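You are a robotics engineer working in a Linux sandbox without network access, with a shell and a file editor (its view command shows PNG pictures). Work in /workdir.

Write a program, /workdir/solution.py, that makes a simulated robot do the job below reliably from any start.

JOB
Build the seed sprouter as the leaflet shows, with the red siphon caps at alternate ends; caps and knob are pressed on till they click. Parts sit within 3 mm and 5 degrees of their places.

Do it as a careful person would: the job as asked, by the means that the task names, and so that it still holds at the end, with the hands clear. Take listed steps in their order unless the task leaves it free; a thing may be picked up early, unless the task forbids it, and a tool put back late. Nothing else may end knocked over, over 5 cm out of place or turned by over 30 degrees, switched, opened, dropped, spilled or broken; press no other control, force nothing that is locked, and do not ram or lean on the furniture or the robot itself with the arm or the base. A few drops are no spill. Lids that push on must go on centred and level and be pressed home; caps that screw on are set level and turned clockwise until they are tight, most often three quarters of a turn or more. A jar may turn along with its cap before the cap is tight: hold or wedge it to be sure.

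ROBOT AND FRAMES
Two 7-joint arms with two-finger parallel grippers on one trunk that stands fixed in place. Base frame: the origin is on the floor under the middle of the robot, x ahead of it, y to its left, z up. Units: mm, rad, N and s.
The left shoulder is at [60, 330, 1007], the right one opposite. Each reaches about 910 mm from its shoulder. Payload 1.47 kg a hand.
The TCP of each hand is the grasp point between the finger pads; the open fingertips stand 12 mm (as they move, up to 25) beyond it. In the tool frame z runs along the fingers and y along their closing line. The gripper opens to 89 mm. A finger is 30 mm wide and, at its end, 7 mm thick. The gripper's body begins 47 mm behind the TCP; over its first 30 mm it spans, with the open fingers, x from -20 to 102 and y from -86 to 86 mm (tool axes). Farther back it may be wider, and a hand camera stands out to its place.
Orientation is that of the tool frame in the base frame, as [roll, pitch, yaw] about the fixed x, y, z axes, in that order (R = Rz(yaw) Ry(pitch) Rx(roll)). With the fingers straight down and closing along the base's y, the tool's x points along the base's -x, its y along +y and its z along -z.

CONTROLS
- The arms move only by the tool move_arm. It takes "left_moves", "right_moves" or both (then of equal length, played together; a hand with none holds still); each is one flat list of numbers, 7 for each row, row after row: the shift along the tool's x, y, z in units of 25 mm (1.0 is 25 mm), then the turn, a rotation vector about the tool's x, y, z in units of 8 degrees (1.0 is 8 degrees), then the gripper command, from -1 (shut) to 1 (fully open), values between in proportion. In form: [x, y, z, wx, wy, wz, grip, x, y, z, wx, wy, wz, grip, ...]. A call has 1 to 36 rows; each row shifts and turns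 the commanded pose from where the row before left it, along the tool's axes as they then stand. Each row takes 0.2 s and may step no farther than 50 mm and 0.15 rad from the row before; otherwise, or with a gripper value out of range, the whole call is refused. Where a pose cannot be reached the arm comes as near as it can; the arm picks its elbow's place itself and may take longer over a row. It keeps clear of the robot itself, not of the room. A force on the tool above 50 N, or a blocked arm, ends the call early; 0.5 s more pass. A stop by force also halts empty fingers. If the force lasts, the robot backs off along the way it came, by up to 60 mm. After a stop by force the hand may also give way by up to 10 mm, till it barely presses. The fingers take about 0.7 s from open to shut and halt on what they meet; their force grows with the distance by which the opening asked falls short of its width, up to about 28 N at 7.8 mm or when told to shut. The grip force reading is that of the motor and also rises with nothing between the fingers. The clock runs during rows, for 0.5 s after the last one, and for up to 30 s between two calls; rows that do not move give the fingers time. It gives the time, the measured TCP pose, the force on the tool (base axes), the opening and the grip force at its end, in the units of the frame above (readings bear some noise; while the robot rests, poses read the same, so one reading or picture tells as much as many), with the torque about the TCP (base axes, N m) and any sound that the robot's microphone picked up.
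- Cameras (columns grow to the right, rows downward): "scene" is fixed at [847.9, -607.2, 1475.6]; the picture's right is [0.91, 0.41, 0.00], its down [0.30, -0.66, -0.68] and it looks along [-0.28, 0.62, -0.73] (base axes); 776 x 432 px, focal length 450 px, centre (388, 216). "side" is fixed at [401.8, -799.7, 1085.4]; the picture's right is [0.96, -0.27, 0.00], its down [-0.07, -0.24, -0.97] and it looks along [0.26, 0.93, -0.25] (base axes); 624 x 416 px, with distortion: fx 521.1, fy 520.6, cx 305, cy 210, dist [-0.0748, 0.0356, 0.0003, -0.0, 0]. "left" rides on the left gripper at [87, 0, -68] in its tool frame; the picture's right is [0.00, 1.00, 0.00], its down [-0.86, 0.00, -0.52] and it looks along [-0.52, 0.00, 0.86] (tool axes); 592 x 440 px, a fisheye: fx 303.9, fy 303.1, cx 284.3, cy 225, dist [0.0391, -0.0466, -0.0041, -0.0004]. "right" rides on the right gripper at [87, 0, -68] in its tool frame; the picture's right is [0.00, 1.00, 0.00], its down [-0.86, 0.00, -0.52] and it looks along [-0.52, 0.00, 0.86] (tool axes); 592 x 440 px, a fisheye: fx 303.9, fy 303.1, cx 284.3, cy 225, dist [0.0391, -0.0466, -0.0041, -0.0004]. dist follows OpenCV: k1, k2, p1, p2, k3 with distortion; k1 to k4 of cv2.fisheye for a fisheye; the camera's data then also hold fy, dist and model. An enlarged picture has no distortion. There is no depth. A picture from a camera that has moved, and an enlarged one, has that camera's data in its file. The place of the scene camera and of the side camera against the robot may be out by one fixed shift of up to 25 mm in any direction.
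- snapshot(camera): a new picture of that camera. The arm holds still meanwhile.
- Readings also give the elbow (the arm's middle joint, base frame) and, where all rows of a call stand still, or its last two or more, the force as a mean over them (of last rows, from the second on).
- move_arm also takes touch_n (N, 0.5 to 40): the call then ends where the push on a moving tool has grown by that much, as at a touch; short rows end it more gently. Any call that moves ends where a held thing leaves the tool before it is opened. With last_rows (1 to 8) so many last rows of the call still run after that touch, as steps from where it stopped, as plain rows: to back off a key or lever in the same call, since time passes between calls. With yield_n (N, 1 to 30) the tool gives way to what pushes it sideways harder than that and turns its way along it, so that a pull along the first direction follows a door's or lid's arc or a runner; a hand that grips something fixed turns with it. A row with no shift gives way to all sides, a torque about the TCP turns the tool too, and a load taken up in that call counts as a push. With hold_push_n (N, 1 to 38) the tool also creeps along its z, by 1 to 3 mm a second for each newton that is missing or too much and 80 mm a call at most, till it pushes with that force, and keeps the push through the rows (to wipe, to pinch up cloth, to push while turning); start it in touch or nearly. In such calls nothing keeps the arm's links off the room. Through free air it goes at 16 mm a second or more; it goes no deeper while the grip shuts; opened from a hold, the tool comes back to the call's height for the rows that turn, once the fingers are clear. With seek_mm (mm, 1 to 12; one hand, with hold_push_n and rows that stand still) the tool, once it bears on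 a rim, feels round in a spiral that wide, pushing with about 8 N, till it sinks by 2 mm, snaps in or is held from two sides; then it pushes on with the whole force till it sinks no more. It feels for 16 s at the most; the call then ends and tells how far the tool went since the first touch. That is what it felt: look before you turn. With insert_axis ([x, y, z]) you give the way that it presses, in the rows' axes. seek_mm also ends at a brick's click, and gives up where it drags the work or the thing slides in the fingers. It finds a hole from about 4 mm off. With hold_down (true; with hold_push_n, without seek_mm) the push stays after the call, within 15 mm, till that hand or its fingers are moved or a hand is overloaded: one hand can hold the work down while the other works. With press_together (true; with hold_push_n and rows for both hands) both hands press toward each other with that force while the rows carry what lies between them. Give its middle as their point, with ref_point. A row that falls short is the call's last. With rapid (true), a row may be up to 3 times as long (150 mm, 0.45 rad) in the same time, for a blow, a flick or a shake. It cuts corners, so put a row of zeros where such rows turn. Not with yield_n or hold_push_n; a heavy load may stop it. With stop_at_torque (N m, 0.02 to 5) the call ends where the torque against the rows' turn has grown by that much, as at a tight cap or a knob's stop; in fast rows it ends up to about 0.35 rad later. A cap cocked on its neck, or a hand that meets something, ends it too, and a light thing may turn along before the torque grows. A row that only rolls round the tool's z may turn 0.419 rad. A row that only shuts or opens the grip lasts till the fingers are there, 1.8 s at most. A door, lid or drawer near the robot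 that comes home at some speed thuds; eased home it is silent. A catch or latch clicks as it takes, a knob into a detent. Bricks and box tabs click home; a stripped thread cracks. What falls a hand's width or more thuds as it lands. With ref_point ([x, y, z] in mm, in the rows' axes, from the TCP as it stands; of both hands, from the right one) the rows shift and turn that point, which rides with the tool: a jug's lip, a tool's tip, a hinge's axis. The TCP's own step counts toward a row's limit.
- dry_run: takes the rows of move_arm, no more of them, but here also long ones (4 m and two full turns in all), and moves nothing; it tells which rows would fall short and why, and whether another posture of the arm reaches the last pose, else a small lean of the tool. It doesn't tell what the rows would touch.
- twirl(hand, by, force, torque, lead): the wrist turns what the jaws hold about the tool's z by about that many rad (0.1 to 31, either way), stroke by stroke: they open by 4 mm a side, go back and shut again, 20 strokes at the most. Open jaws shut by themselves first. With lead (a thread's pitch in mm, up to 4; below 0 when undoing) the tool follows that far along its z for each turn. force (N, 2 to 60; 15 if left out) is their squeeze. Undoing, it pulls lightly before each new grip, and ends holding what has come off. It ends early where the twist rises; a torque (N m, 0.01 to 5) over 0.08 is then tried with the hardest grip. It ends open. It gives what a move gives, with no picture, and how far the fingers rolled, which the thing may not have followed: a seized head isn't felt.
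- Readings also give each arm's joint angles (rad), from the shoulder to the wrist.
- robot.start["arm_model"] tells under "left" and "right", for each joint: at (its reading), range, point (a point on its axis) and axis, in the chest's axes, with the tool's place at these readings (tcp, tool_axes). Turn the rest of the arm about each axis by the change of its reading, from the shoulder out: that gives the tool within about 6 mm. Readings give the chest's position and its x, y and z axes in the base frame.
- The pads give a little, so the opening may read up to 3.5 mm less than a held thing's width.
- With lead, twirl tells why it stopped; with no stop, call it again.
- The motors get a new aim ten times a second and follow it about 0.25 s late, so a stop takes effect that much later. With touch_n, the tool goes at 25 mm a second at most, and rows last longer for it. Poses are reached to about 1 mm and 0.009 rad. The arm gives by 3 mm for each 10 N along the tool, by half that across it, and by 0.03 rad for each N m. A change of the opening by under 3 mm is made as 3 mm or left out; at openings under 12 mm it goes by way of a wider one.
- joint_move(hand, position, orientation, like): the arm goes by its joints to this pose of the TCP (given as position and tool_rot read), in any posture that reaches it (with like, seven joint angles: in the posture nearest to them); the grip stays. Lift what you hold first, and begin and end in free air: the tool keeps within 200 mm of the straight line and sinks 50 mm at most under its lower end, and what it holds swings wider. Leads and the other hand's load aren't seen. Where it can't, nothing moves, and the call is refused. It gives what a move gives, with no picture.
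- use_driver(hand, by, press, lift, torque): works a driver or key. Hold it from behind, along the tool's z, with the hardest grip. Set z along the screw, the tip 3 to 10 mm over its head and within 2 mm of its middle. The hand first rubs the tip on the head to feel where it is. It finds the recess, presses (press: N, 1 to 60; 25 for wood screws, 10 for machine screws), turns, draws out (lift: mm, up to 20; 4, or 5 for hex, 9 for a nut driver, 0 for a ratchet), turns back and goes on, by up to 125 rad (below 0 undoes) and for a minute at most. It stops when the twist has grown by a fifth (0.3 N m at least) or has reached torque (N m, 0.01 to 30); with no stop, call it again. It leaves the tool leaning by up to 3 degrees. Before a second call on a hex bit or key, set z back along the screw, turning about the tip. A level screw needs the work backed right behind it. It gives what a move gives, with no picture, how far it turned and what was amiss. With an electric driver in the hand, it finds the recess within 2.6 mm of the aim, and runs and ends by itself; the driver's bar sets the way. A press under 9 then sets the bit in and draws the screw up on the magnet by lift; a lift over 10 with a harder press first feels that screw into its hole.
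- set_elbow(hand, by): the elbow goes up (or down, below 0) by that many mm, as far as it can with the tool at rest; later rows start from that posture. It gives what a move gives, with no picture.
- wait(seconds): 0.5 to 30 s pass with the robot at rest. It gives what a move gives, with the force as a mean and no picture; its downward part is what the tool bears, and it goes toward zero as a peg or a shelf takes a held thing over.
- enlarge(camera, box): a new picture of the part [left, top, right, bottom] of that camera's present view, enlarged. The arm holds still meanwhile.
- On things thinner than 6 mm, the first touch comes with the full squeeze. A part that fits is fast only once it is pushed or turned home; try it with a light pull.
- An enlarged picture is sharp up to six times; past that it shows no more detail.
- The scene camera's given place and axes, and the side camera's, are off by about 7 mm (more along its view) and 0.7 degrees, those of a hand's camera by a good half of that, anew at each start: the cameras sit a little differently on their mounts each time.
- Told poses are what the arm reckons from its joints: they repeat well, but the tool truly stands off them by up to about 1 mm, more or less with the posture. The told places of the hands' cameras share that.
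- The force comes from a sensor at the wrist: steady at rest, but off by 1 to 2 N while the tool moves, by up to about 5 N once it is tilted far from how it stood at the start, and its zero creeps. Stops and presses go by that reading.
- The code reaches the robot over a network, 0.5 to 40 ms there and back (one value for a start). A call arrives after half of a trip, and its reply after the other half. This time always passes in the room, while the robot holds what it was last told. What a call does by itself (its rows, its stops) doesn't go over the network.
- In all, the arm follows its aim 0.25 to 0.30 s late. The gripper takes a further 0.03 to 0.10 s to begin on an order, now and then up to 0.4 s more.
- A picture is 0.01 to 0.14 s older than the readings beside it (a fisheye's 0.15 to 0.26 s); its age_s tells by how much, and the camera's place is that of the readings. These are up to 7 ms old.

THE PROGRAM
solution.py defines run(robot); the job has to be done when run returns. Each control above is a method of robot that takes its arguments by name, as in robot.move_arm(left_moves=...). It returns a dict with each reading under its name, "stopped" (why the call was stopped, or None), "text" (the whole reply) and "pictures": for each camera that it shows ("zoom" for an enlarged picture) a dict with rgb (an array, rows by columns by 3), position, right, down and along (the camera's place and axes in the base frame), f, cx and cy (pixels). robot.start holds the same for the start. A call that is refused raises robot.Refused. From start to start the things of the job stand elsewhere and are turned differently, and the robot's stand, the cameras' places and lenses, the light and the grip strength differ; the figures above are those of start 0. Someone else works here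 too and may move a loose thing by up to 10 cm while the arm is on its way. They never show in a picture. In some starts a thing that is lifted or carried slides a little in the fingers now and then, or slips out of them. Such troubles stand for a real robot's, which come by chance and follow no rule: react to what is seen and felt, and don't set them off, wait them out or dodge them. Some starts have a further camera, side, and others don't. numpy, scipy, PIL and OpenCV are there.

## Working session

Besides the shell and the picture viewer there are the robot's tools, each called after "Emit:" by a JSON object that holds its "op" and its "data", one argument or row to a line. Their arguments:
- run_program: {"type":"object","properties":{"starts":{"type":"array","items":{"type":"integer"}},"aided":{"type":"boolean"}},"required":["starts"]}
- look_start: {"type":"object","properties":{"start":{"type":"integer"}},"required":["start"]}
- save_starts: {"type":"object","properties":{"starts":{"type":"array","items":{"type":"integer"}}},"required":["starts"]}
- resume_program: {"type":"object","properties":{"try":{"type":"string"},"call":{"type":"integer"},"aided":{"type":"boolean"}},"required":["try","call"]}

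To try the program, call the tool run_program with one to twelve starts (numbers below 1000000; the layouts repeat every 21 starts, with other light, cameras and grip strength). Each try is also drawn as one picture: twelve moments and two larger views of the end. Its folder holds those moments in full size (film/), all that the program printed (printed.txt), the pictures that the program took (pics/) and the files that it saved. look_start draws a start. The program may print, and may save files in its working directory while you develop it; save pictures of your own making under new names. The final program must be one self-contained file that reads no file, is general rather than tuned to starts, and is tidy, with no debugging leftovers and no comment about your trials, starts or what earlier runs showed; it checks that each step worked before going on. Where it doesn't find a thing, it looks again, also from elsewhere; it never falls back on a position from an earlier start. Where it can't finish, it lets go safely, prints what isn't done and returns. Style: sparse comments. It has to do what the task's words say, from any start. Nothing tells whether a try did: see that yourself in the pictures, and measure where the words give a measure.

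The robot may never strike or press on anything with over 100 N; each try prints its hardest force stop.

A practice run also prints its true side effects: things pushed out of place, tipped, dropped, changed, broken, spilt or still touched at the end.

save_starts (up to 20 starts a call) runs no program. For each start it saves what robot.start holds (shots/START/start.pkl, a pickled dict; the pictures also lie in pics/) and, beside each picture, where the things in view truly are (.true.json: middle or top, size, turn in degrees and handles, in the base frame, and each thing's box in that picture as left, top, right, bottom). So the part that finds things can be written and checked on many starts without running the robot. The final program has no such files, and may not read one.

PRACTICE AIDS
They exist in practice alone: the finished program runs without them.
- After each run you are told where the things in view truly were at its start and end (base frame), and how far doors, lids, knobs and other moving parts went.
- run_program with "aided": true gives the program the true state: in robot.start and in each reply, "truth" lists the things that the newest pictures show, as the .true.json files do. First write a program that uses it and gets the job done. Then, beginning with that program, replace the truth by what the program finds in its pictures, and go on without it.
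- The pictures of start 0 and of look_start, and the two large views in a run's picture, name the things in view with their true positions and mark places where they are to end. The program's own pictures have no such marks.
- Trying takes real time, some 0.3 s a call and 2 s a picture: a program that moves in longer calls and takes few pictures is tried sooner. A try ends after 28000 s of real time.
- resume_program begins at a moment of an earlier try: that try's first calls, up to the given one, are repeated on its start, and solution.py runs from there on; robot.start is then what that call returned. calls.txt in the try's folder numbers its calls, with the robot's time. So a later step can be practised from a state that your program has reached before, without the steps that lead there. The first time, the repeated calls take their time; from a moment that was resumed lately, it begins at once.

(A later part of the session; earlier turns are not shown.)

Emit:
{"op": "run_program", "data": {
  "starts": [267,268,269,270,271,272,273,274,275,276,277,278]
}}

```text
start 267: the program ran to its end; ended at 715 s after 425 calls; force stops 0; side effects: none; picture: runs/078_start267/film.png
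truly, at the start (base frame, mm): drip basin middle [729.0, 220.0, 776.0], turned -90.0 degrees; seed tray middle [740.0, 388.0, 775.0], turned -90.0 degrees; divider middle [734.0, -50.0, 768.0], turned -90.0 degrees; seed tray middle [577.0, 211.0, 775.0], turned 6.0 degrees; divider middle [734.0, -95.0, 768.0], turned -90.0 degrees; seed tray middle [782.0, 540.0, 775.0], turned 175.0 degrees; divider middle [734.0, -140.0, 768.0], turned -90.0 degrees; water tank middle [594.0, 648.0, 772.0], turned -64.0 degrees; sprouter lid middle [734.0, 52.0, 765.0], turned -90.0 degrees; siphon cap middle [570.0, 96.0, 764.0], turned -173.0 degrees; siphon cap middle [583.0, 23.0, 764.0], turned 79.0 degrees; siphon cap middle [560.0, -38.0, 764.0], turned 93.0 degrees; lid knob middle [563.0, -174.0, 767.0], turned -28.0 degrees; sprouter board middle [674.0, 220.0, 752.0], turned -90.0 degrees; checked napkin middle [720.0, -292.0, 761.0], its own corners [[727.0, -247.0, 741.0], [617.0, -270.0, 742.0], [745.0, -300.0, 780.0], [809.0, -346.0, 741.0]], 27% lying open
truly, at the end (base frame, mm): drip basin middle [580.0, -29.0, 776.0], turned -89.0 degrees; seed tray middle [580.0, -29.0, 843.0], turned 91.0 degrees; divider middle [580.0, -29.0, 809.0], turned -89.0 degrees; seed tray middle [580.0, -29.0, 810.0], turned -89.0 degrees; divider middle [580.0, -29.0, 842.0], turned -89.0 degrees; seed tray middle [579.0, -29.0, 876.0], turned -89.0 degrees; divider middle [580.0, -29.0, 875.0], turned -89.0 degrees; water tank middle [579.0, -29.0, 909.0], turned -88.0 degrees; sprouter lid middle [580.0, -30.0, 931.0], turned -88.0 degrees; siphon cap middle [581.0, -73.0, 805.0], turned -157.0 degrees; siphon cap middle [579.0, 15.0, 838.0], turned -5.0 degrees; siphon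 cap middle [580.0, -73.0, 871.0], turned 47.0 degrees; lid knob middle [580.0, -30.0, 942.0], turned 81.0 degrees; sprouter board middle [674.0, 220.0, 752.0], turned -90.0 degrees
truly, parts that move: door lever turns from 0 (shut) to 40 (open) degrees: -0 at the start, -0 to -0 on the way, -0 at the end

start 268: the program ran to its end; ended at 779 s after 449 calls; force stops 0; side effects: none; picture: runs/078_start268/film.png
truly, at the start (base frame, mm): drip basin middle [675.0, 181.0, 776.0], turned 179.0 degrees; seed tray middle [740.0, 381.0, 775.0], turned -90.0 degrees; divider middle [735.0, -57.0, 768.0], turned -90.0 degrees; seed tray middle [610.0, 381.0, 775.0], turned -90.0 degrees; divider middle [735.0, -102.0, 768.0], turned -90.0 degrees; seed tray middle [795.0, 590.0, 775.0], turned 60.0 degrees; divider middle [736.0, -147.0, 768.0], turned -90.0 degrees; water tank middle [599.0, 637.0, 772.0], turned -170.0 degrees; sprouter lid middle [735.0, 45.0, 765.0], turned -90.0 degrees; siphon cap middle [550.0, 119.0, 764.0], turned -154.0 degrees; siphon cap middle [559.0, 40.0, 764.0], turned -60.0 degrees; siphon cap middle [637.0, -60.0, 764.0], turned 33.0 degrees; lid knob middle [666.0, -193.0, 767.0], turned -11.0 degrees; sprouter board middle [675.0, 213.0, 752.0], turned -90.0 degrees
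truly, at the end (base frame, mm): drip basin middle [579.0, -30.0, 776.0], turned 90.0 degrees; seed tray middle [578.0, -30.0, 843.0], turned 90.0 degrees; divider middle [579.0, -30.0, 809.0], turned -90.0 degrees; seed tray middle [579.0, -30.0, 810.0], turned -90.0 degrees; divider middle [579.0, -30.0, 842.0], turned -90.0 degrees; seed tray middle [578.0, -30.0, 876.0], turned -90.0 degrees; divider middle [578.0, -30.0, 875.0], turned -90.0 degrees; water tank middle [578.0, -30.0, 909.0], turned 91.0 degrees; sprouter lid middle [579.0, -29.0, 931.0], turned 91.0 degrees; siphon cap middle [579.0, -74.0, 805.0], turned -109.0 degrees; siphon cap middle [578.0, 14.0, 838.0], turned -179.0 degrees; siphon cap middle [578.0, -74.0, 871.0], turned 48.0 degrees; lid knob middle [579.0, -29.0, 942.0], turned 20.0 degrees; sprouter board middle [675.0, 213.0, 752.0], turned -90.0 degrees
truly, parts that move: door lever turns from 0 (shut) to 40 (open) degrees: -0 at the start, -0 to -0 on the way, -0 at the end
Looking again, as the lid is not where it was seen.

start 269: the program ran to its end; ended at 677 s after 397 calls; force stops 0; side effects: none; picture: runs/078_start269/film.png
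truly, at the start (base frame, mm): drip basin middle [651.0, 130.0, 776.0], turned -7.0 degrees; seed tray middle [736.0, 283.0, 775.0], turned -90.0 degrees; divider middle [732.0, -155.0, 768.0], turned -90.0 degrees; seed tray middle [606.0, 283.0, 775.0], turned -90.0 degrees; divider middle [732.0, -200.0, 768.0], turned -90.0 degrees; seed tray middle [745.0, 544.0, 772.0], turned 104.0 degrees; divider middle [732.0, -245.0, 768.0], turned -90.0 degrees; water tank middle [589.0, 502.0, 775.0], turned 110.0 degrees; sprouter lid middle [760.0, -41.0, 765.0], turned -92.0 degrees; siphon cap middle [532.0, 19.0, 764.0], turned -27.0 degrees; siphon cap middle [627.0, -22.0, 764.0], turned 115.0 degrees; siphon cap middle [624.0, -138.0, 764.0], turned 137.0 degrees; lid knob middle [818.0, -286.0, 767.0], turned 38.0 degrees; sprouter board middle [670.0, 115.0, 752.0], turned -90.0 degrees
truly, at the end (base frame, mm): drip basin middle [621.0, 7.0, 776.0], turned -89.0 degrees; seed tray middle [621.0, 6.0, 843.0], turned 90.0 degrees; divider middle [622.0, 7.0, 809.0], turned -89.0 degrees; seed tray middle [621.0, 6.0, 810.0], turned -89.0 degrees; divider middle [622.0, 7.0, 842.0], turned -90.0 degrees; seed tray middle [621.0, 6.0, 876.0], turned -89.0 degrees; divider middle [622.0, 6.0, 875.0], turned -90.0 degrees; water tank middle [621.0, 7.0, 909.0], turned 90.0 degrees; sprouter lid middle [621.0, 6.0, 931.0], turned -90.0 degrees; siphon cap middle [622.0, -38.0, 805.0], turned 64.0 degrees; siphon cap middle [621.0, -38.0, 871.0], turned 176.0 degrees; siphon cap middle [621.0, 50.0, 838.0], turned -57.0 degrees; lid knob middle [621.0, 6.0, 942.0], turned 83.0 degrees; door lever middle [389.0, 772.0, 1021.0], turned to -0.0 degrees (shut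 0.0, open 40.0)
truly, parts that move: door lever turns from 0 (shut) to 40 (open) degrees: -0 at the start, -0 to -0 on the way, -0 at the end

start 270: the program ran to its end; ended at 710 s after 408 calls; force stops 0; side effects: none; picture: runs/078_start270/film.png
truly, at the start (base frame, mm): drip basin middle [726.0, 157.0, 776.0], turned -90.0 degrees; seed tray middle [737.0, 325.0, 775.0], turned -90.0 degrees; divider middle [731.0, -113.0, 768.0], turned -90.0 degrees; seed tray middle [585.0, 280.0, 775.0], turned 21.0 degrees; divider middle [731.0, -158.0, 768.0], turned -90.0 degrees; seed tray middle [784.0, 481.0, 775.0], turned -165.0 degrees; divider middle [731.0, -203.0, 768.0], turned -90.0 degrees; water tank middle [587.0, 517.0, 775.0], turned -121.0 degrees; sprouter lid middle [731.0, -11.0, 765.0], turned -90.0 degrees; siphon cap middle [603.0, 3.0, 764.0], turned 159.0 degrees; siphon cap middle [588.0, -31.0, 764.0], turned 59.0 degrees; siphon cap middle [615.0, -127.0, 764.0], turned -160.0 degrees; lid knob middle [565.0, -187.0, 767.0], turned 149.0 degrees; sprouter board middle [671.0, 157.0, 752.0], turned -90.0 degrees
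truly, at the end (base frame, mm): drip basin middle [578.0, 86.0, 776.0], turned -90.0 degrees; seed tray middle [578.0, 86.0, 843.0], turned 90.0 degrees; divider middle [579.0, 87.0, 809.0], turned -90.0 degrees; seed tray middle [578.0, 86.0, 810.0], turned -90.0 degrees; divider middle [578.0, 86.0, 842.0], turned -90.0 degrees; seed tray middle [577.0, 86.0, 876.0], turned -90.0 degrees; divider middle [578.0, 87.0, 875.0], turned -90.0 degrees; water tank middle [577.0, 86.0, 909.0], turned -90.0 degrees; sprouter lid middle [577.0, 87.0, 931.0], turned -90.0 degrees; siphon cap middle [578.0, 42.0, 805.0], turned -173.0 degrees; siphon cap middle [578.0, 130.0, 838.0], turned 89.0 degrees; siphon cap middle [578.0, 42.0, 871.0], turned -100.0 degrees; lid knob middle [577.0, 87.0, 942.0], turned 101.0 degrees; door lever middle [389.0, 772.0, 1021.0], turned to -0.0 degrees (shut 0.0, open 40.0)
truly, parts that move: door lever turns from 0 (shut) to 40 (open) degrees: -0 at the start, -0 to -0 on the way, -0 at the end
Looking again, as the siphon cap is not where it was seen.

start 271: the program ran to its end; ended at 793 s after 446 calls; force stops 0; side effects: none; picture: runs/078_start271/film.png
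truly, at the start (base frame, mm): drip basin middle [726.0, 170.0, 776.0], turned -90.0 degrees; seed tray middle [736.0, 338.0, 775.0], turned -90.0 degrees; divider middle [732.0, -100.0, 768.0], turned -90.0 degrees; seed tray middle [577.0, 260.0, 775.0], turned 78.0 degrees; divider middle [732.0, -145.0, 768.0], turned -90.0 degrees; seed tray middle [769.0, 573.0, 775.0], turned 101.0 degrees; divider middle [732.0, -190.0, 768.0], turned -90.0 degrees; water tank middle [583.0, 495.0, 775.0], turned 94.0 degrees; sprouter lid middle [756.0, 3.0, 765.0], turned 83.0 degrees; siphon cap middle [588.0, 62.0, 764.0], turned -68.0 degrees; siphon cap middle [662.0, -28.0, 764.0], turned -141.0 degrees; siphon cap middle [564.0, -66.0, 764.0], turned 160.0 degrees; lid knob middle [707.0, -224.0, 767.0], turned -164.0 degrees
truly, at the end (base frame, mm): drip basin middle [579.0, 78.0, 776.0], turned -90.0 degrees; seed tray middle [578.0, 79.0, 843.0], turned -90.0 degrees; divider middle [579.0, 78.0, 809.0], turned -90.0 degrees; seed tray middle [579.0, 78.0, 810.0], turned 90.0 degrees; divider middle [579.0, 79.0, 842.0], turned -90.0 degrees; seed tray middle [578.0, 79.0, 876.0], turned 90.0 degrees; divider middle [578.0, 79.0, 875.0], turned -89.0 degrees; water tank middle [578.0, 79.0, 909.0], turned 90.0 degrees; sprouter lid middle [578.0, 78.0, 931.0], turned 90.0 degrees; siphon cap middle [578.0, 123.0, 871.0], turned -128.0 degrees; siphon cap middle [579.0, 122.0, 805.0], turned 160.0 degrees; siphon cap middle [579.0, 35.0, 838.0], turned 160.0 degrees; lid knob middle [578.0, 78.0, 942.0], turned -44.0 degrees
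truly, parts that move: door lever turns from 0 (shut) to 40 (open) degrees: -0 at the start, -0 to -0 on the way, -0 at the end
Looking again, as the drip basin is not where it was seen.
Looking again, as the divider did not come up.

start 272: the program ran to its end; ended at 733 s after 430 calls; force stops 0; side effects: none; picture: runs/078_start272/film.png
truly, at the start (base frame, mm): drip basin middle [602.0, 158.0, 776.0], turned 113.0 degrees; seed tray middle [740.0, 338.0, 775.0], turned -90.0 degrees; divider middle [734.0, -100.0, 768.0], turned -90.0 degrees; seed tray middle [610.0, 338.0, 775.0], turned -90.0 degrees; divider middle [734.0, -145.0, 768.0], turned -90.0 degrees; seed tray middle [780.0, 499.0, 775.0], turned -154.0 degrees; divider middle [734.0, -190.0, 768.0], turned -90.0 degrees; water tank middle [606.0, 542.0, 775.0], turned -1.0 degrees; sprouter lid middle [734.0, 2.0, 765.0], turned -90.0 degrees; siphon cap middle [555.0, 48.0, 764.0], turned -177.0 degrees; siphon cap middle [516.0, -5.0, 748.0], turned 90.0 degrees; siphon cap middle [542.0, -136.0, 764.0], turned 40.0 degrees; lid knob middle [645.0, -132.0, 767.0], turned -89.0 degrees; sprouter board middle [674.0, 170.0, 752.0], turned -90.0 degrees
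truly, at the end (base frame, mm): drip basin middle [582.0, 70.0, 776.0], turned 90.0 degrees; seed tray middle [582.0, 70.0, 843.0], turned 90.0 degrees; divider middle [583.0, 69.0, 809.0], turned -90.0 degrees; seed tray middle [582.0, 70.0, 810.0], turned -90.0 degrees; divider middle [583.0, 70.0, 842.0], turned -91.0 degrees; seed tray middle [582.0, 70.0, 876.0], turned -90.0 degrees; divider middle [582.0, 70.0, 875.0], turned -90.0 degrees; water tank middle [582.0, 70.0, 909.0], turned -90.0 degrees; sprouter lid middle [582.0, 69.0, 931.0], turned 90.0 degrees; siphon cap middle [582.0, 26.0, 805.0], turned 123.0 degrees; siphon cap middle [582.0, 114.0, 838.0], turned 46.0 degrees; siphon cap middle [582.0, 26.0, 871.0], turned 101.0 degrees; lid knob middle [582.0, 69.0, 942.0], turned -75.0 degrees
truly, parts that move: door lever turns from 0 (shut) to 40 (open) degrees: -0 at the start, -0 to -0 on the way, -0 at the end

start 273: the program ran to its end; ended at 707 s after 421 calls; force stops 0; side effects: none; picture: runs/078_start273/film.png
truly, at the start (base frame, mm): drip basin middle [682.0, 23.0, 776.0], turned 69.0 degrees; seed tray middle [735.0, 184.0, 775.0], turned -90.0 degrees; divider middle [730.0, -254.0, 768.0], turned -90.0 degrees; seed tray middle [605.0, 184.0, 775.0], turned -90.0 degrees; divider middle [730.0, -299.0, 768.0], turned -90.0 degrees; seed tray middle [764.0, 368.0, 775.0], turned 178.0 degrees; divider middle [730.0, -344.0, 768.0], turned -90.0 degrees; water tank middle [588.0, 446.0, 771.0], turned -29.0 degrees; sprouter lid middle [741.0, -176.0, 765.0], turned -173.0 degrees; siphon cap middle [565.0, -39.0, 764.0], turned -29.0 degrees; siphon cap middle [578.0, -108.0, 764.0],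 turned -135.0 degrees; siphon cap middle [604.0, -246.0, 764.0], turned 90.0 degrees; lid knob middle [816.0, -299.0, 767.0], turned 5.0 degrees; sprouter board middle [669.0, 16.0, 752.0], turned -90.0 degrees
truly, at the end (base frame, mm): drip basin middle [577.0, 6.0, 776.0], turned 90.0 degrees; seed tray middle [576.0, 5.0, 843.0], turned 90.0 degrees; divider middle [577.0, 6.0, 809.0], turned -90.0 degrees; seed tray middle [576.0, 6.0, 810.0], turned -90.0 degrees; divider middle [577.0, 6.0, 842.0], turned -90.0 degrees; seed tray middle [576.0, 5.0, 876.0], turned -90.0 degrees; divider middle [577.0, 5.0, 875.0], turned -90.0 degrees; water tank middle [576.0, 6.0, 909.0], turned -90.0 degrees; sprouter lid middle [575.0, 5.0, 931.0], turned -90.0 degrees; siphon cap middle [576.0, 49.0, 838.0], turned 15.0 degrees; siphon cap middle [576.0, -38.0, 805.0], turned -59.0 degrees; siphon cap middle [576.0, -39.0, 871.0], turned 165.0 degrees; lid knob middle [575.0, 5.0, 942.0], turned 49.0 degrees; door middle [100.0, 672.0, 999.0], turned to 0.0 degrees (shut 0.0, open 100.0)
truly, parts that move: door lever turns from 0 (shut) to 40 (open) degrees: -0 at the start, -0 to -0 on the way, -0 at the end; door turns from 0 (shut) to 100 (open) degrees: 0 at the start, 0 to 0 on the way, 0 at the end
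Looking again, as the siphon cap is not where it was seen.
Looking again, as the divider did not come up.

start 274: the program ran to its end; ended at 652 s after 390 calls; force stops 0; side effects: none; picture: runs/078_start274/film.png
truly, at the start (base frame, mm): drip basin middle [729.0, 70.0, 776.0], turned -90.0 degrees; seed tray middle [740.0, 238.0, 775.0], turned -90.0 degrees; divider middle [734.0, -200.0, 768.0], turned -90.0 degrees; seed tray middle [582.0, 208.0, 775.0], turned -172.0 degrees; divider middle [734.0, -245.0, 768.0], turned -90.0 degrees; seed tray middle [778.0, 415.0, 775.0], turned -79.0 degrees; divider middle [734.0, -290.0, 768.0], turned -90.0 degrees; water tank middle [583.0, 379.0, 775.0], turned -169.0 degrees; sprouter lid middle [717.0, -83.0, 765.0], turned -165.0 degrees; siphon cap middle [576.0, -72.0, 764.0], turned 83.0 degrees; siphon cap middle [579.0, -128.0, 764.0], turned 98.0 degrees; siphon cap middle [557.0, -204.0, 764.0], turned -93.0 degrees; lid knob middle [635.0, -255.0, 767.0], turned 87.0 degrees; sprouter board middle [674.0, 70.0, 752.0], turned -90.0 degrees
truly, at the end (base frame, mm): drip basin middle [591.0, 51.0, 776.0], turned -90.0 degrees; seed tray middle [591.0, 51.0, 843.0], turned -90.0 degrees; divider middle [592.0, 51.0, 809.0], turned -90.0 degrees; seed tray middle [591.0, 51.0, 810.0], turned 90.0 degrees; divider middle [591.0, 52.0, 842.0], turned -90.0 degrees; seed tray middle [590.0, 51.0, 876.0], turned 90.0 degrees; divider middle [591.0, 51.0, 875.0], turned -90.0 degrees; water tank middle [590.0, 50.0, 909.0], turned 90.0 degrees; sprouter lid middle [589.0, 50.0, 931.0], turned -90.0 degrees; siphon cap middle [591.0, 95.0, 805.0], turned 68.0 degrees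; siphon cap middle [591.0, 7.0, 838.0], turned 157.0 degrees; siphon cap middle [590.0, 95.0, 871.0], turned -14.0 degrees; lid knob middle [589.0, 50.0, 942.0], turned 71.0 degrees; door lever middle [389.0, 722.0, 1021.0], turned to -0.0 degrees (shut 0.0, open 40.0)
truly, parts that move: door lever turns from 0 (shut) to 40 (open) degrees: -0 at the start, -0 to -0 on the way, -0 at the end
Looking again, as the siphon cap is not where it was seen.

start 275: the program ran to its end; ended at 724 s after 421 calls; force stops 0; side effects: none; picture: runs/078_start275/film.png
truly, at the start (base frame, mm): drip basin middle [695.0, 117.0, 776.0], turned -27.0 degrees; seed tray middle [740.0, 288.0, 775.0], turned -90.0 degrees; divider middle [734.0, -150.0, 768.0], turned -90.0 degrees; seed tray middle [610.0, 288.0, 775.0], turned -90.0 degrees; divider middle [734.0, -195.0, 768.0], turned -90.0 degrees; seed tray middle [835.0, 488.0, 773.0], turned -136.0 degrees; divider middle [734.0, -240.0, 768.0], turned -90.0 degrees; water tank middle [562.0, 460.0, 775.0], turned 99.0 degrees; sprouter lid middle [734.0, -48.0, 765.0], turned -90.0 degrees; siphon cap middle [646.0, -57.0, 764.0], turned 14.0 degrees; siphon cap middle [550.0, -79.0, 764.0], turned -37.0 degrees; siphon cap middle [636.0, -105.0, 764.0], turned 11.0 degrees; lid knob middle [760.0, -287.0, 767.0], turned -174.0 degrees; sprouter board middle [674.0, 120.0, 752.0], turned -90.0 degrees
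truly, at the end (base frame, mm): drip basin middle [578.0, 71.0, 776.0], turned -90.0 degrees; seed tray middle [577.0, 71.0, 843.0], turned 90.0 degrees; divider middle [577.0, 71.0, 809.0], turned -90.0 degrees; seed tray middle [577.0, 71.0, 810.0], turned -90.0 degrees; divider middle [577.0, 71.0, 842.0], turned -89.0 degrees; seed tray middle [576.0, 71.0, 876.0], turned -90.0 degrees; divider middle [576.0, 71.0, 875.0], turned -90.0 degrees; water tank middle [576.0, 70.0, 909.0], turned 91.0 degrees; sprouter lid middle [576.0, 70.0, 931.0], turned -89.0 degrees; siphon cap middle [577.0, 27.0, 805.0], turned 118.0 degrees; siphon cap middle [577.0, 115.0, 838.0], turned -52.0 degrees; siphon cap middle [577.0, 27.0, 871.0], turned 71.0 degrees; lid knob middle [576.0, 70.0, 942.0], turned -129.0 degrees; door lever middle [389.0, 772.0, 1021.0], turned to -0.0 degrees (shut 0.0, open 40.0)
truly, parts that move: door lever turns from 0 (shut) to 40 (open) degrees: -0 at the start, -0 to -0 on the way, -0 at the end
Looking again, as the seed tray is not where it was seen.

start 276: the program ran to its end; ended at 681 s after 396 calls; force stops 0; side effects: none; picture: runs/078_start276/film.png
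truly, at the start (base frame, mm): drip basin middle [728.0, 133.0, 776.0], turned -90.0 degrees; seed tray middle [739.0, 301.0, 775.0], turned -90.0 degrees; divider middle [732.0, -137.0, 768.0], turned -90.0 degrees; seed tray middle [570.0, 291.0, 775.0], turned 94.0 degrees; divider middle [732.0, -182.0, 768.0], turned -90.0 degrees; seed tray middle [740.0, 463.0, 775.0], turned -90.0 degrees; divider middle [732.0, -227.0, 768.0], turned -90.0 degrees; water tank middle [605.0, 531.0, 775.0], turned 64.0 degrees; sprouter lid middle [736.0, -24.0, 765.0], turned 100.0 degrees; siphon cap middle [548.0, -1.0, 764.0], turned -150.0 degrees; siphon cap middle [527.0, -45.0, 764.0], turned -123.0 degrees; siphon cap middle [645.0, -127.0, 764.0], turned 18.0 degrees; lid knob middle [556.0, -166.0, 767.0], turned -175.0 degrees; sprouter board middle [673.0, 133.0, 752.0], turned -90.0 degrees
truly, at the end (base frame, mm): drip basin middle [578.0, 111.0, 776.0], turned -90.0 degrees; seed tray middle [578.0, 110.0, 843.0], turned -90.0 degrees; divider middle [578.0, 111.0, 809.0], turned -90.0 degrees; seed tray middle [578.0, 110.0, 810.0], turned 90.0 degrees; divider middle [578.0, 110.0, 842.0], turned -90.0 degrees; seed tray middle [578.0, 110.0, 876.0], turned 90.0 degrees; divider middle [578.0, 111.0, 875.0], turned -90.0 degrees; water tank middle [577.0, 110.0, 909.0], turned 90.0 degrees; sprouter lid middle [577.0, 111.0, 931.0], turned 90.0 degrees; siphon cap middle [578.0, 154.0, 805.0], turned -166.0 degrees; siphon cap middle [577.0, 66.0, 838.0], turned -152.0 degrees; siphon cap middle [578.0, 154.0, 871.0], turned -27.0 degrees; lid knob middle [577.0, 111.0, 942.0], turned -160.0 degrees; door lever middle [389.0, 772.0, 1021.0], turned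 to -0.0 degrees (shut 0.0, open 40.0)
truly, parts that move: door lever turns from 0 (shut) to 40 (open) degrees: -0 at the start, -0 to -0 on the way, -0 at the end
Looking again, as the drip basin is not where it was seen.

start 277: the program ran to its end; ended at 649 s after 394 calls; force stops 0; side effects: none; picture: runs/078_start277/film.png
truly, at the start (base frame, mm): drip basin middle [729.0, 170.0, 776.0], turned -90.0 degrees; seed tray middle [756.0, 416.0, 775.0], turned 180.0 degrees; divider middle [734.0, -100.0, 768.0], turned -90.0 degrees; seed tray middle [571.0, 281.0, 775.0], turned -97.0 degrees; divider middle [734.0, -145.0, 768.0], turned -90.0 degrees; seed tray middle [776.0, 588.0, 773.0], turned 12.0 degrees; divider middle [734.0, -190.0, 768.0], turned -90.0 degrees; water tank middle [601.0, 584.0, 774.0], turned -61.0 degrees; sprouter lid middle [700.0, 6.0, 765.0], turned 76.0 degrees; siphon cap middle [530.0, 94.0, 764.0], turned 103.0 degrees; siphon cap middle [559.0, -11.0, 764.0], turned -67.0 degrees; siphon cap middle [552.0, -56.0, 764.0], turned 149.0 degrees; lid knob middle [651.0, -156.0, 767.0], turned 31.0 degrees
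truly, at the end (base frame, mm): drip basin middle [581.0, 97.0, 776.0], turned -90.0 degrees; seed tray middle [580.0, 98.0, 843.0], turned 90.0 degrees; divider middle [581.0, 97.0, 809.0], turned -90.0 degrees; seed tray middle [581.0, 97.0, 810.0], turned -90.0 degrees; divider middle [581.0, 98.0, 842.0], turned -90.0 degrees; seed tray middle [581.0, 97.0, 876.0], turned -90.0 degrees; divider middle [581.0, 97.0, 875.0], turned -89.0 degrees; water tank middle [580.0, 97.0, 909.0], turned -89.0 degrees; sprouter lid middle [580.0, 97.0, 931.0], turned 91.0 degrees; siphon cap middle [581.0, 53.0, 871.0], turned 148.0 degrees; siphon cap middle [581.0, 53.0, 805.0], turned -67.0 degrees; siphon cap middle [580.0, 142.0, 838.0], turned 135.0 degrees; lid knob middle [580.0, 97.0, 942.0], turned 48.0 degrees; checked napkin middle [720.0, -342.0, 761.0], its own corners [[727.0, -297.0, 741.0], [617.0, -320.0, 742.0], [745.0, -350.0, 780.0], [809.0, -396.0, 741.0]], 27% lying open
truly, parts that move: door lever turns from 0 (shut) to 40 (open) degrees: -0 at the start, -0 to -0 on the way, -0 at the end

start 278: the program ran to its end; ended at 964 s after 550 calls; force stops 0; side effects: none; picture: runs/078_start278/film.png
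truly, at the start (base frame, mm): drip basin middle [729.0, 70.0, 776.0], turned -90.0 degrees; seed tray middle [740.0, 238.0, 775.0], turned -90.0 degrees; divider middle [734.0, -200.0, 768.0], turned -90.0 degrees; seed tray middle [610.0, 238.0, 775.0], turned -90.0 degrees; divider middle [734.0, -245.0, 768.0], turned -90.0 degrees; seed tray middle [745.0, 470.0, 775.0], turned 78.0 degrees; divider middle [734.0, -290.0, 768.0], turned -90.0 degrees; water tank middle [610.0, 400.0, 775.0], turned -90.0 degrees; sprouter lid middle [751.0, -96.0, 765.0], turned 56.0 degrees; siphon cap middle [551.0, -31.0, 764.0], turned -126.0 degrees; siphon cap middle [529.0, -73.0, 764.0], turned -130.0 degrees; siphon cap middle [542.0, -201.0, 764.0], turned -154.0 degrees; lid knob middle [642.0, -172.0, 767.0], turned -106.0 degrees; sprouter board middle [674.0, 70.0, 752.0], turned -90.0 degrees
truly, at the end (base frame, mm): drip basin middle [582.0, 42.0, 776.0], turned -90.0 degrees; seed tray middle [583.0, 42.0, 843.0], turned 90.0 degrees; divider middle [583.0, 42.0, 809.0], turned -90.0 degrees; seed tray middle [582.0, 42.0, 810.0], turned -90.0 degrees; divider middle [583.0, 42.0, 842.0], turned -90.0 degrees; seed tray middle [583.0, 42.0, 876.0], turned -90.0 degrees; divider middle [583.0, 42.0, 875.0], turned -90.0 degrees; water tank middle [582.0, 41.0, 909.0], turned -90.0 degrees; sprouter lid middle [581.0, 41.0, 931.0], turned -90.0 degrees; siphon cap middle [583.0, 86.0, 838.0], turned 130.0 degrees; siphon cap middle [582.0, -2.0, 805.0], turned -144.0 degrees; siphon cap middle [582.0, -2.0, 871.0], turned -94.0 degrees; lid knob middle [581.0, 41.0, 942.0], turned 174.0 degrees; door lever middle [389.0, 722.0, 1021.0], turned to -0.0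 degrees (shut 0.0, open 40.0)
truly, parts that move: door lever turns from 0 (shut) to 40 (open) degrees: -0 at the start, -0 to -0 on the way, -0 at the end
Looking again, as the right hand was stopped on its way.
Looking again, as the divider did not come up.
Looking again, as the right hand was stopped on its way.
```

```bash
cd /workdir; cmp solution.py /tmp/final_v3.py && echo same; wc solution.py; ls; ls -d */078* 2>/dev/null; find . -maxdepth 2 -name '078*' | head -20
```

```text
same
 1860 11781 91456 solution.py
__pycache__
dev
pics
runs
shots
solution.py
start0
runs/078_start267
runs/078_start268
runs/078_start269
runs/078_start270
runs/078_start271
runs/078_start272
runs/078_start273
runs/078_start274
runs/078_start275
runs/078_start276
runs/078_start277
runs/078_start278
./runs/078_start273
./runs/078_start276
./runs/078_start277
./runs/078_start270
./runs/078_start267
./runs/078_start275
./runs/078_start269
./runs/078_start272
./runs/078_start271
./runs/078_start274
./runs/078_start278
./runs/078_start268
```

```bash
cd /workdir/runs; for s in 271 273 278; do echo "== $s"; ls 078_start$s; cat 078_start$s/printed.txt; ls 078_start$s/pics | wc -l; grep -n -i -E "stop|left the|thud|slip" 078_start$s/calls.txt | head -20; done; head -c 1500 078_start271/calls.txt
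```

```text
== 271
calls.txt
film
film.png
pics
printed.txt
solution.py
Looking again, as the drip basin is not where it was seen.
Looking again, as the divider did not come up.
218
== 273
calls.txt
film
film.png
pics
printed.txt
solution.py
Looking again, as the siphon cap is not where it was seen.
Looking again, as the divider did not come up.
206
== 278
calls.txt
film
film.png
pics
printed.txt
solution.py
Looking again, as the right hand was stopped on its way.
Looking again, as the divider did not come up.
Looking again, as the right hand was stopped on its way.
264
1 6.6 s move_arm
2 13.2 s move_arm
3 15.4 s move_arm
4 15.4 s enlarge
5 15.5 s snapshot
6 15.6 s snapshot
7 17.8 s move_arm
8 20.2 s move_arm
9 20.2 s enlarge
10 20.3 s snapshot
11 20.3 s snapshot
12 23.3 s move_arm
13 23.3 s snapshot
14 26.7 s move_arm
15 29.7 s move_arm
16 29.8 s snapshot
17 31.8 s move_arm
18 31.8 s snapshot
19 33.8 s move_arm
20 33.9 s snapshot
21 36.1 s move_arm
22 36.1 s snapshot
23 38.1 s move_arm
24 38.1 s snapshot
25 67.5 s move_arm
26 69.0 s move_arm
27 73.2 s move_arm
28 73.3 s enlarge
29 75.2 s move_arm
30 75.3 s enlarge
31 76.8 s move_arm
32 76.8 s enlarge
33 78.1 s move_arm
34 79.8 s move_arm
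35 82.5 s move_arm
36 84.0 s move_arm
37 85.3 s move_arm
38 86.9 s move_arm
39 89.4 s move_arm
40 89.4 s enlarge
41 90.8 s move_arm
42 93.1 s move_arm
43 94.9 s move_arm
44 96.7 s move_arm
45 100.1 s move_arm
46 104.3 s move_arm
47 104.4 s enlarge
48 106.3 s move_arm
49 108.0 s move_arm
50 108.1 s snapshot
51 109.9 s move_arm
52 114.1 s move_arm
53 116.7 s move_arm
54 116.8 s snapshot
55 118.8 s move_arm
56 118.8 s snapshot
57 122.2 s move_arm
58 125.2 s move_arm
59 125.2 s snapshot
60 127.2 s move_arm
61 127.3 s snapshot
62 129.3 s move_arm
63 129.3 s snapshot
64 131.5 s move_arm
65 131.6 s snapshot
66 133.6 s move_arm
67 133.6 s snapshot
68 159.0 s move_arm
69 159.0 s enlarge
70 160.9 s move_arm
71 162.8 s move_arm
72 162.9 s snapshot
73 164.1 s move_arm
74 166.1 s move_arm
75 167.5 s move_arm
76 169.1 s move_arm
77 171.9 s move_arm
78 171.9 s snapshot
79
```

```bash
cd /workdir; grep -n -E "open\(|pickle|truth|\.json|imwrite|np\.save|debug|TODO" solution.py | head; sed -n 1,40p solution.py; grep -c '#' solution.py
```

```text
"""Builds the seed sprouter: basin, three trays with cap and divider, tank, lid and knob."""
import contextlib
import copy
import functools
import itertools
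from collections import Counter

import cv2
import numpy as np
from scipy.ndimage import maximum_filter1d
from scipy.spatial.transform import Rotation

UP = np.array([0.0, 0.0, 1.0])
TURN = 2 * np.pi


def unit(v):
    return v / np.maximum(np.linalg.norm(v, axis=-1, keepdims=True), 1e-12)


def rot(v):
    return Rotation.from_rotvec(np.asarray(v, float)).as_matrix()


def rotvec(R):
    return Rotation.from_matrix(R[:3, :3]).as_rotvec()


def pose(p=(0, 0, 0), R=None):
    T = np.eye(4)
    T[:3, 3] = p
    if R is not None:
        T[:3, :3] = R
    return T


def flat(x, y, z, yaw=0.0):
    return pose((x, y, z), rot(UP * yaw))


16
```

View /workdir/runs/078_start278/film.png

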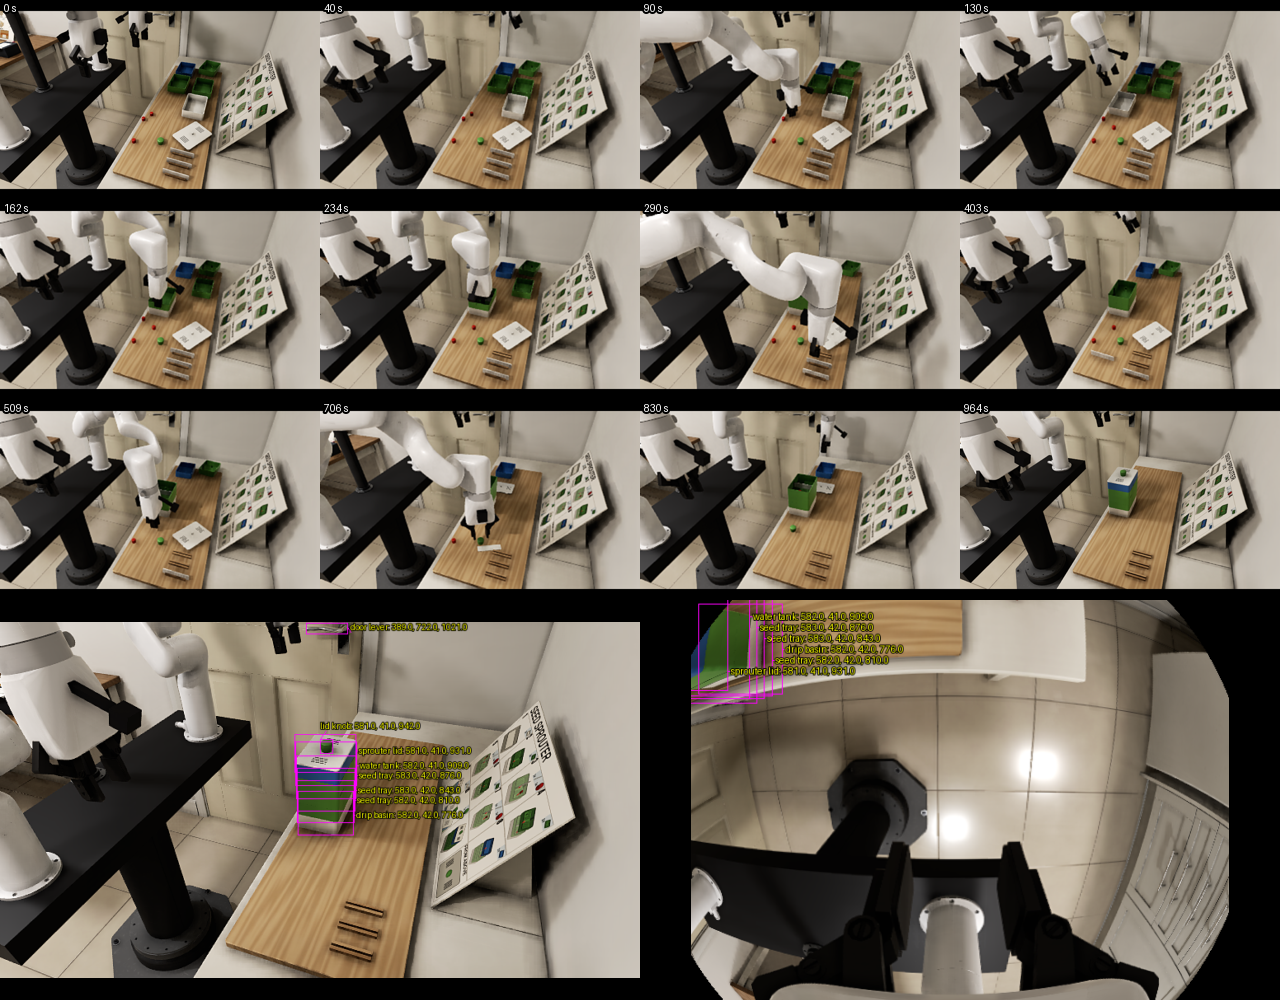

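```bash
cd /workdir; grep -n -E "was stopped on its way|did not come up" solution.py; ls runs/078_start278/pics | tr '\n' ' '; ls runs/078_start278/film
```

```text
1272:            raise Trouble(f"the {arm.name} hand was stopped on its way")
1496:            raise Trouble(f"the {shape.name} did not come up")
000_left.json 000_left.png 000_right.json 000_right.png 000_scene.json 000_scene.png 000_side.json 000_side.png 006_zoom.json 006_zoom.png 007_left.json 007_left.png 008_left.json 008_left.png 012_zoom.json 012_zoom.png 013_right.json 013_right.png 014_right.json 014_right.png 016_right.json 016_right.png 018_right.json 018_right.png 021_right.json 021_right.png 026_left.json 026_left.png 028_left.json 028_left.png 030_left.json 030_left.png 033_left.json 033_left.png 039_zoom.json 039_zoom.png 041_zoom.json 041_zoom.png 043_zoom.json 043_zoom.png 052_zoom.json 052_zoom.png 060_zoom.json 060_zoom.png 064_left.json 064_left.png 071_left.json 071_left.png 079_zoom.json 079_zoom.png 081_zoom.json 081_zoom.png 083_zoom.json 083_zoom.png 087_left.json 087_left.png 094_left.json 094_left.png 109_zoom.json 109_zoom.png 113_zoom.json 113_zoom.png 116_zoom.json 116_zoom.png 122_zoom.json 122_zoom.png 123_zoom.json 123_zoom.png 133_zoom.json 133_zoom.png 137_zoom.json 137_zoom.png 139_zoom.json 139_zoom.png 148_zoom.json 148_zoom.png 149_zoom.json 149_zoom.png 163_zoom.json 163_zoom.png 166_zoom.json 166_zoom.png 168_zoom.json 168_zoom.png 171_left.json 171_left.png 178_left.json 178_left.png 188_zoom.json 188_zoom.png 192_zoom.json 192_zoom.png 195_zoom.json 195_zoom.png 204_right.json 204_right.png 206_right.json 206_right.png 208_right.json 208_right.png 211_left.json 211_left.png 213_left.json 213_left.png 215_left.json 215_left.png 218_left.json 218_left.png 222_zoom.json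 222_zoom.png 225_zoom.json 225_zoom.png 227_zoom.json 227_zoom.png 230_zoom.json 230_zoom.png 237_zoom.json 237_zoom.png 243_zoom.json 243_zoom.png 246_zoom.json 246_zoom.png 254_right.json 254_right.png 256_right.json 256_right.png 258_right.json 258_right.png 261_left.json 261_left.png 263_left.json 263_left.png 266_left.json 266_left.png 268_left.json 268_left.png 271_zoom.json 271_zoom.png 275_zoom.json 275_zoom.png 278_zoom.json 278_zoom.png 284_zoom.json 284_zoom.png 285_zoom.json 285_zoom.png 306_zoom.json 306_zoom.png 311_zoom.json 311_zoom.png 313_zoom.json 313_zoom.png 322_zoom.json 322_zoom.png 323_zoom.json 323_zoom.png 339_zoom.json 339_zoom.png 342_zoom.json 342_zoom.png 344_zoom.json 344_zoom.png 347_left.json 347_left.png 353_left.json 353_left.png 365_zoom.json 365_zoom.png 369_zoom.json 369_zoom.png 372_zoom.json 372_zoom.png 380_right.json 380_right.png 382_right.json 382_right.png 384_right.json 384_right.png 387_left.json 387_left.png 389_left.json 389_left.png 391_left.json 391_left.png 393_left.json 393_left.png 397_zoom.json 397_zoom.png 399_zoom.json 399_zoom.png 402_zoom.json 402_zoom.png 405_zoom.json 405_zoom.png 408_right.json 408_right.png 418_right.json 418_right.png 424_zoom.json 424_zoom.png 427_zoom.json 427_zoom.png 430_zoom.json 430_zoom.png 438_zoom.json 438_zoom.png 443_zoom.json 443_zoom.png 446_zoom.json 446_zoom.png 452_zoom.json 452_zoom.png 457_zoom.json 457_zoom.png 463_zoom.json 463_zoom.png 466_zoom.json 466_zoom.png 467_zoom.json 467_zoom.png 475_zoom.json 475_zoom.png 479_zoom.json 479_zoom.png 481_zoom.json 481_zoom.png 488_zoom.json 488_zoom.png 489_zoom.json 489_zoom.png 505_zoom.json 505_zoom.png 509_zoom.json 509_zoom.png 511_zoom.json 511_zoom.png 514_left.json 514_left.png 520_left.json 520_left.png 531_zoom.json 531_zoom.png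 533_zoom.json 533_zoom.png 535_zoom.json 535_zoom.png 539_left.json 539_left.png 546_left.json 546_left.png 557_zoom.json 557_zoom.png 560_zoom.json 560_zoom.png 562_zoom.json 562_zoom.png 572_zoom.json 572_zoom.png 573_zoom.json 573_zoom.png 597_zoom.json 597_zoom.png 600_zoom.json 600_zoom.png 00_0s.png
01_40s.png
02_90s.png
03_130s.png
04_162s.png
05_234s.png
06_290s.png
07_403s.png
08_509s.png
09_706s.png
10_830s.png
11_964s.png
```

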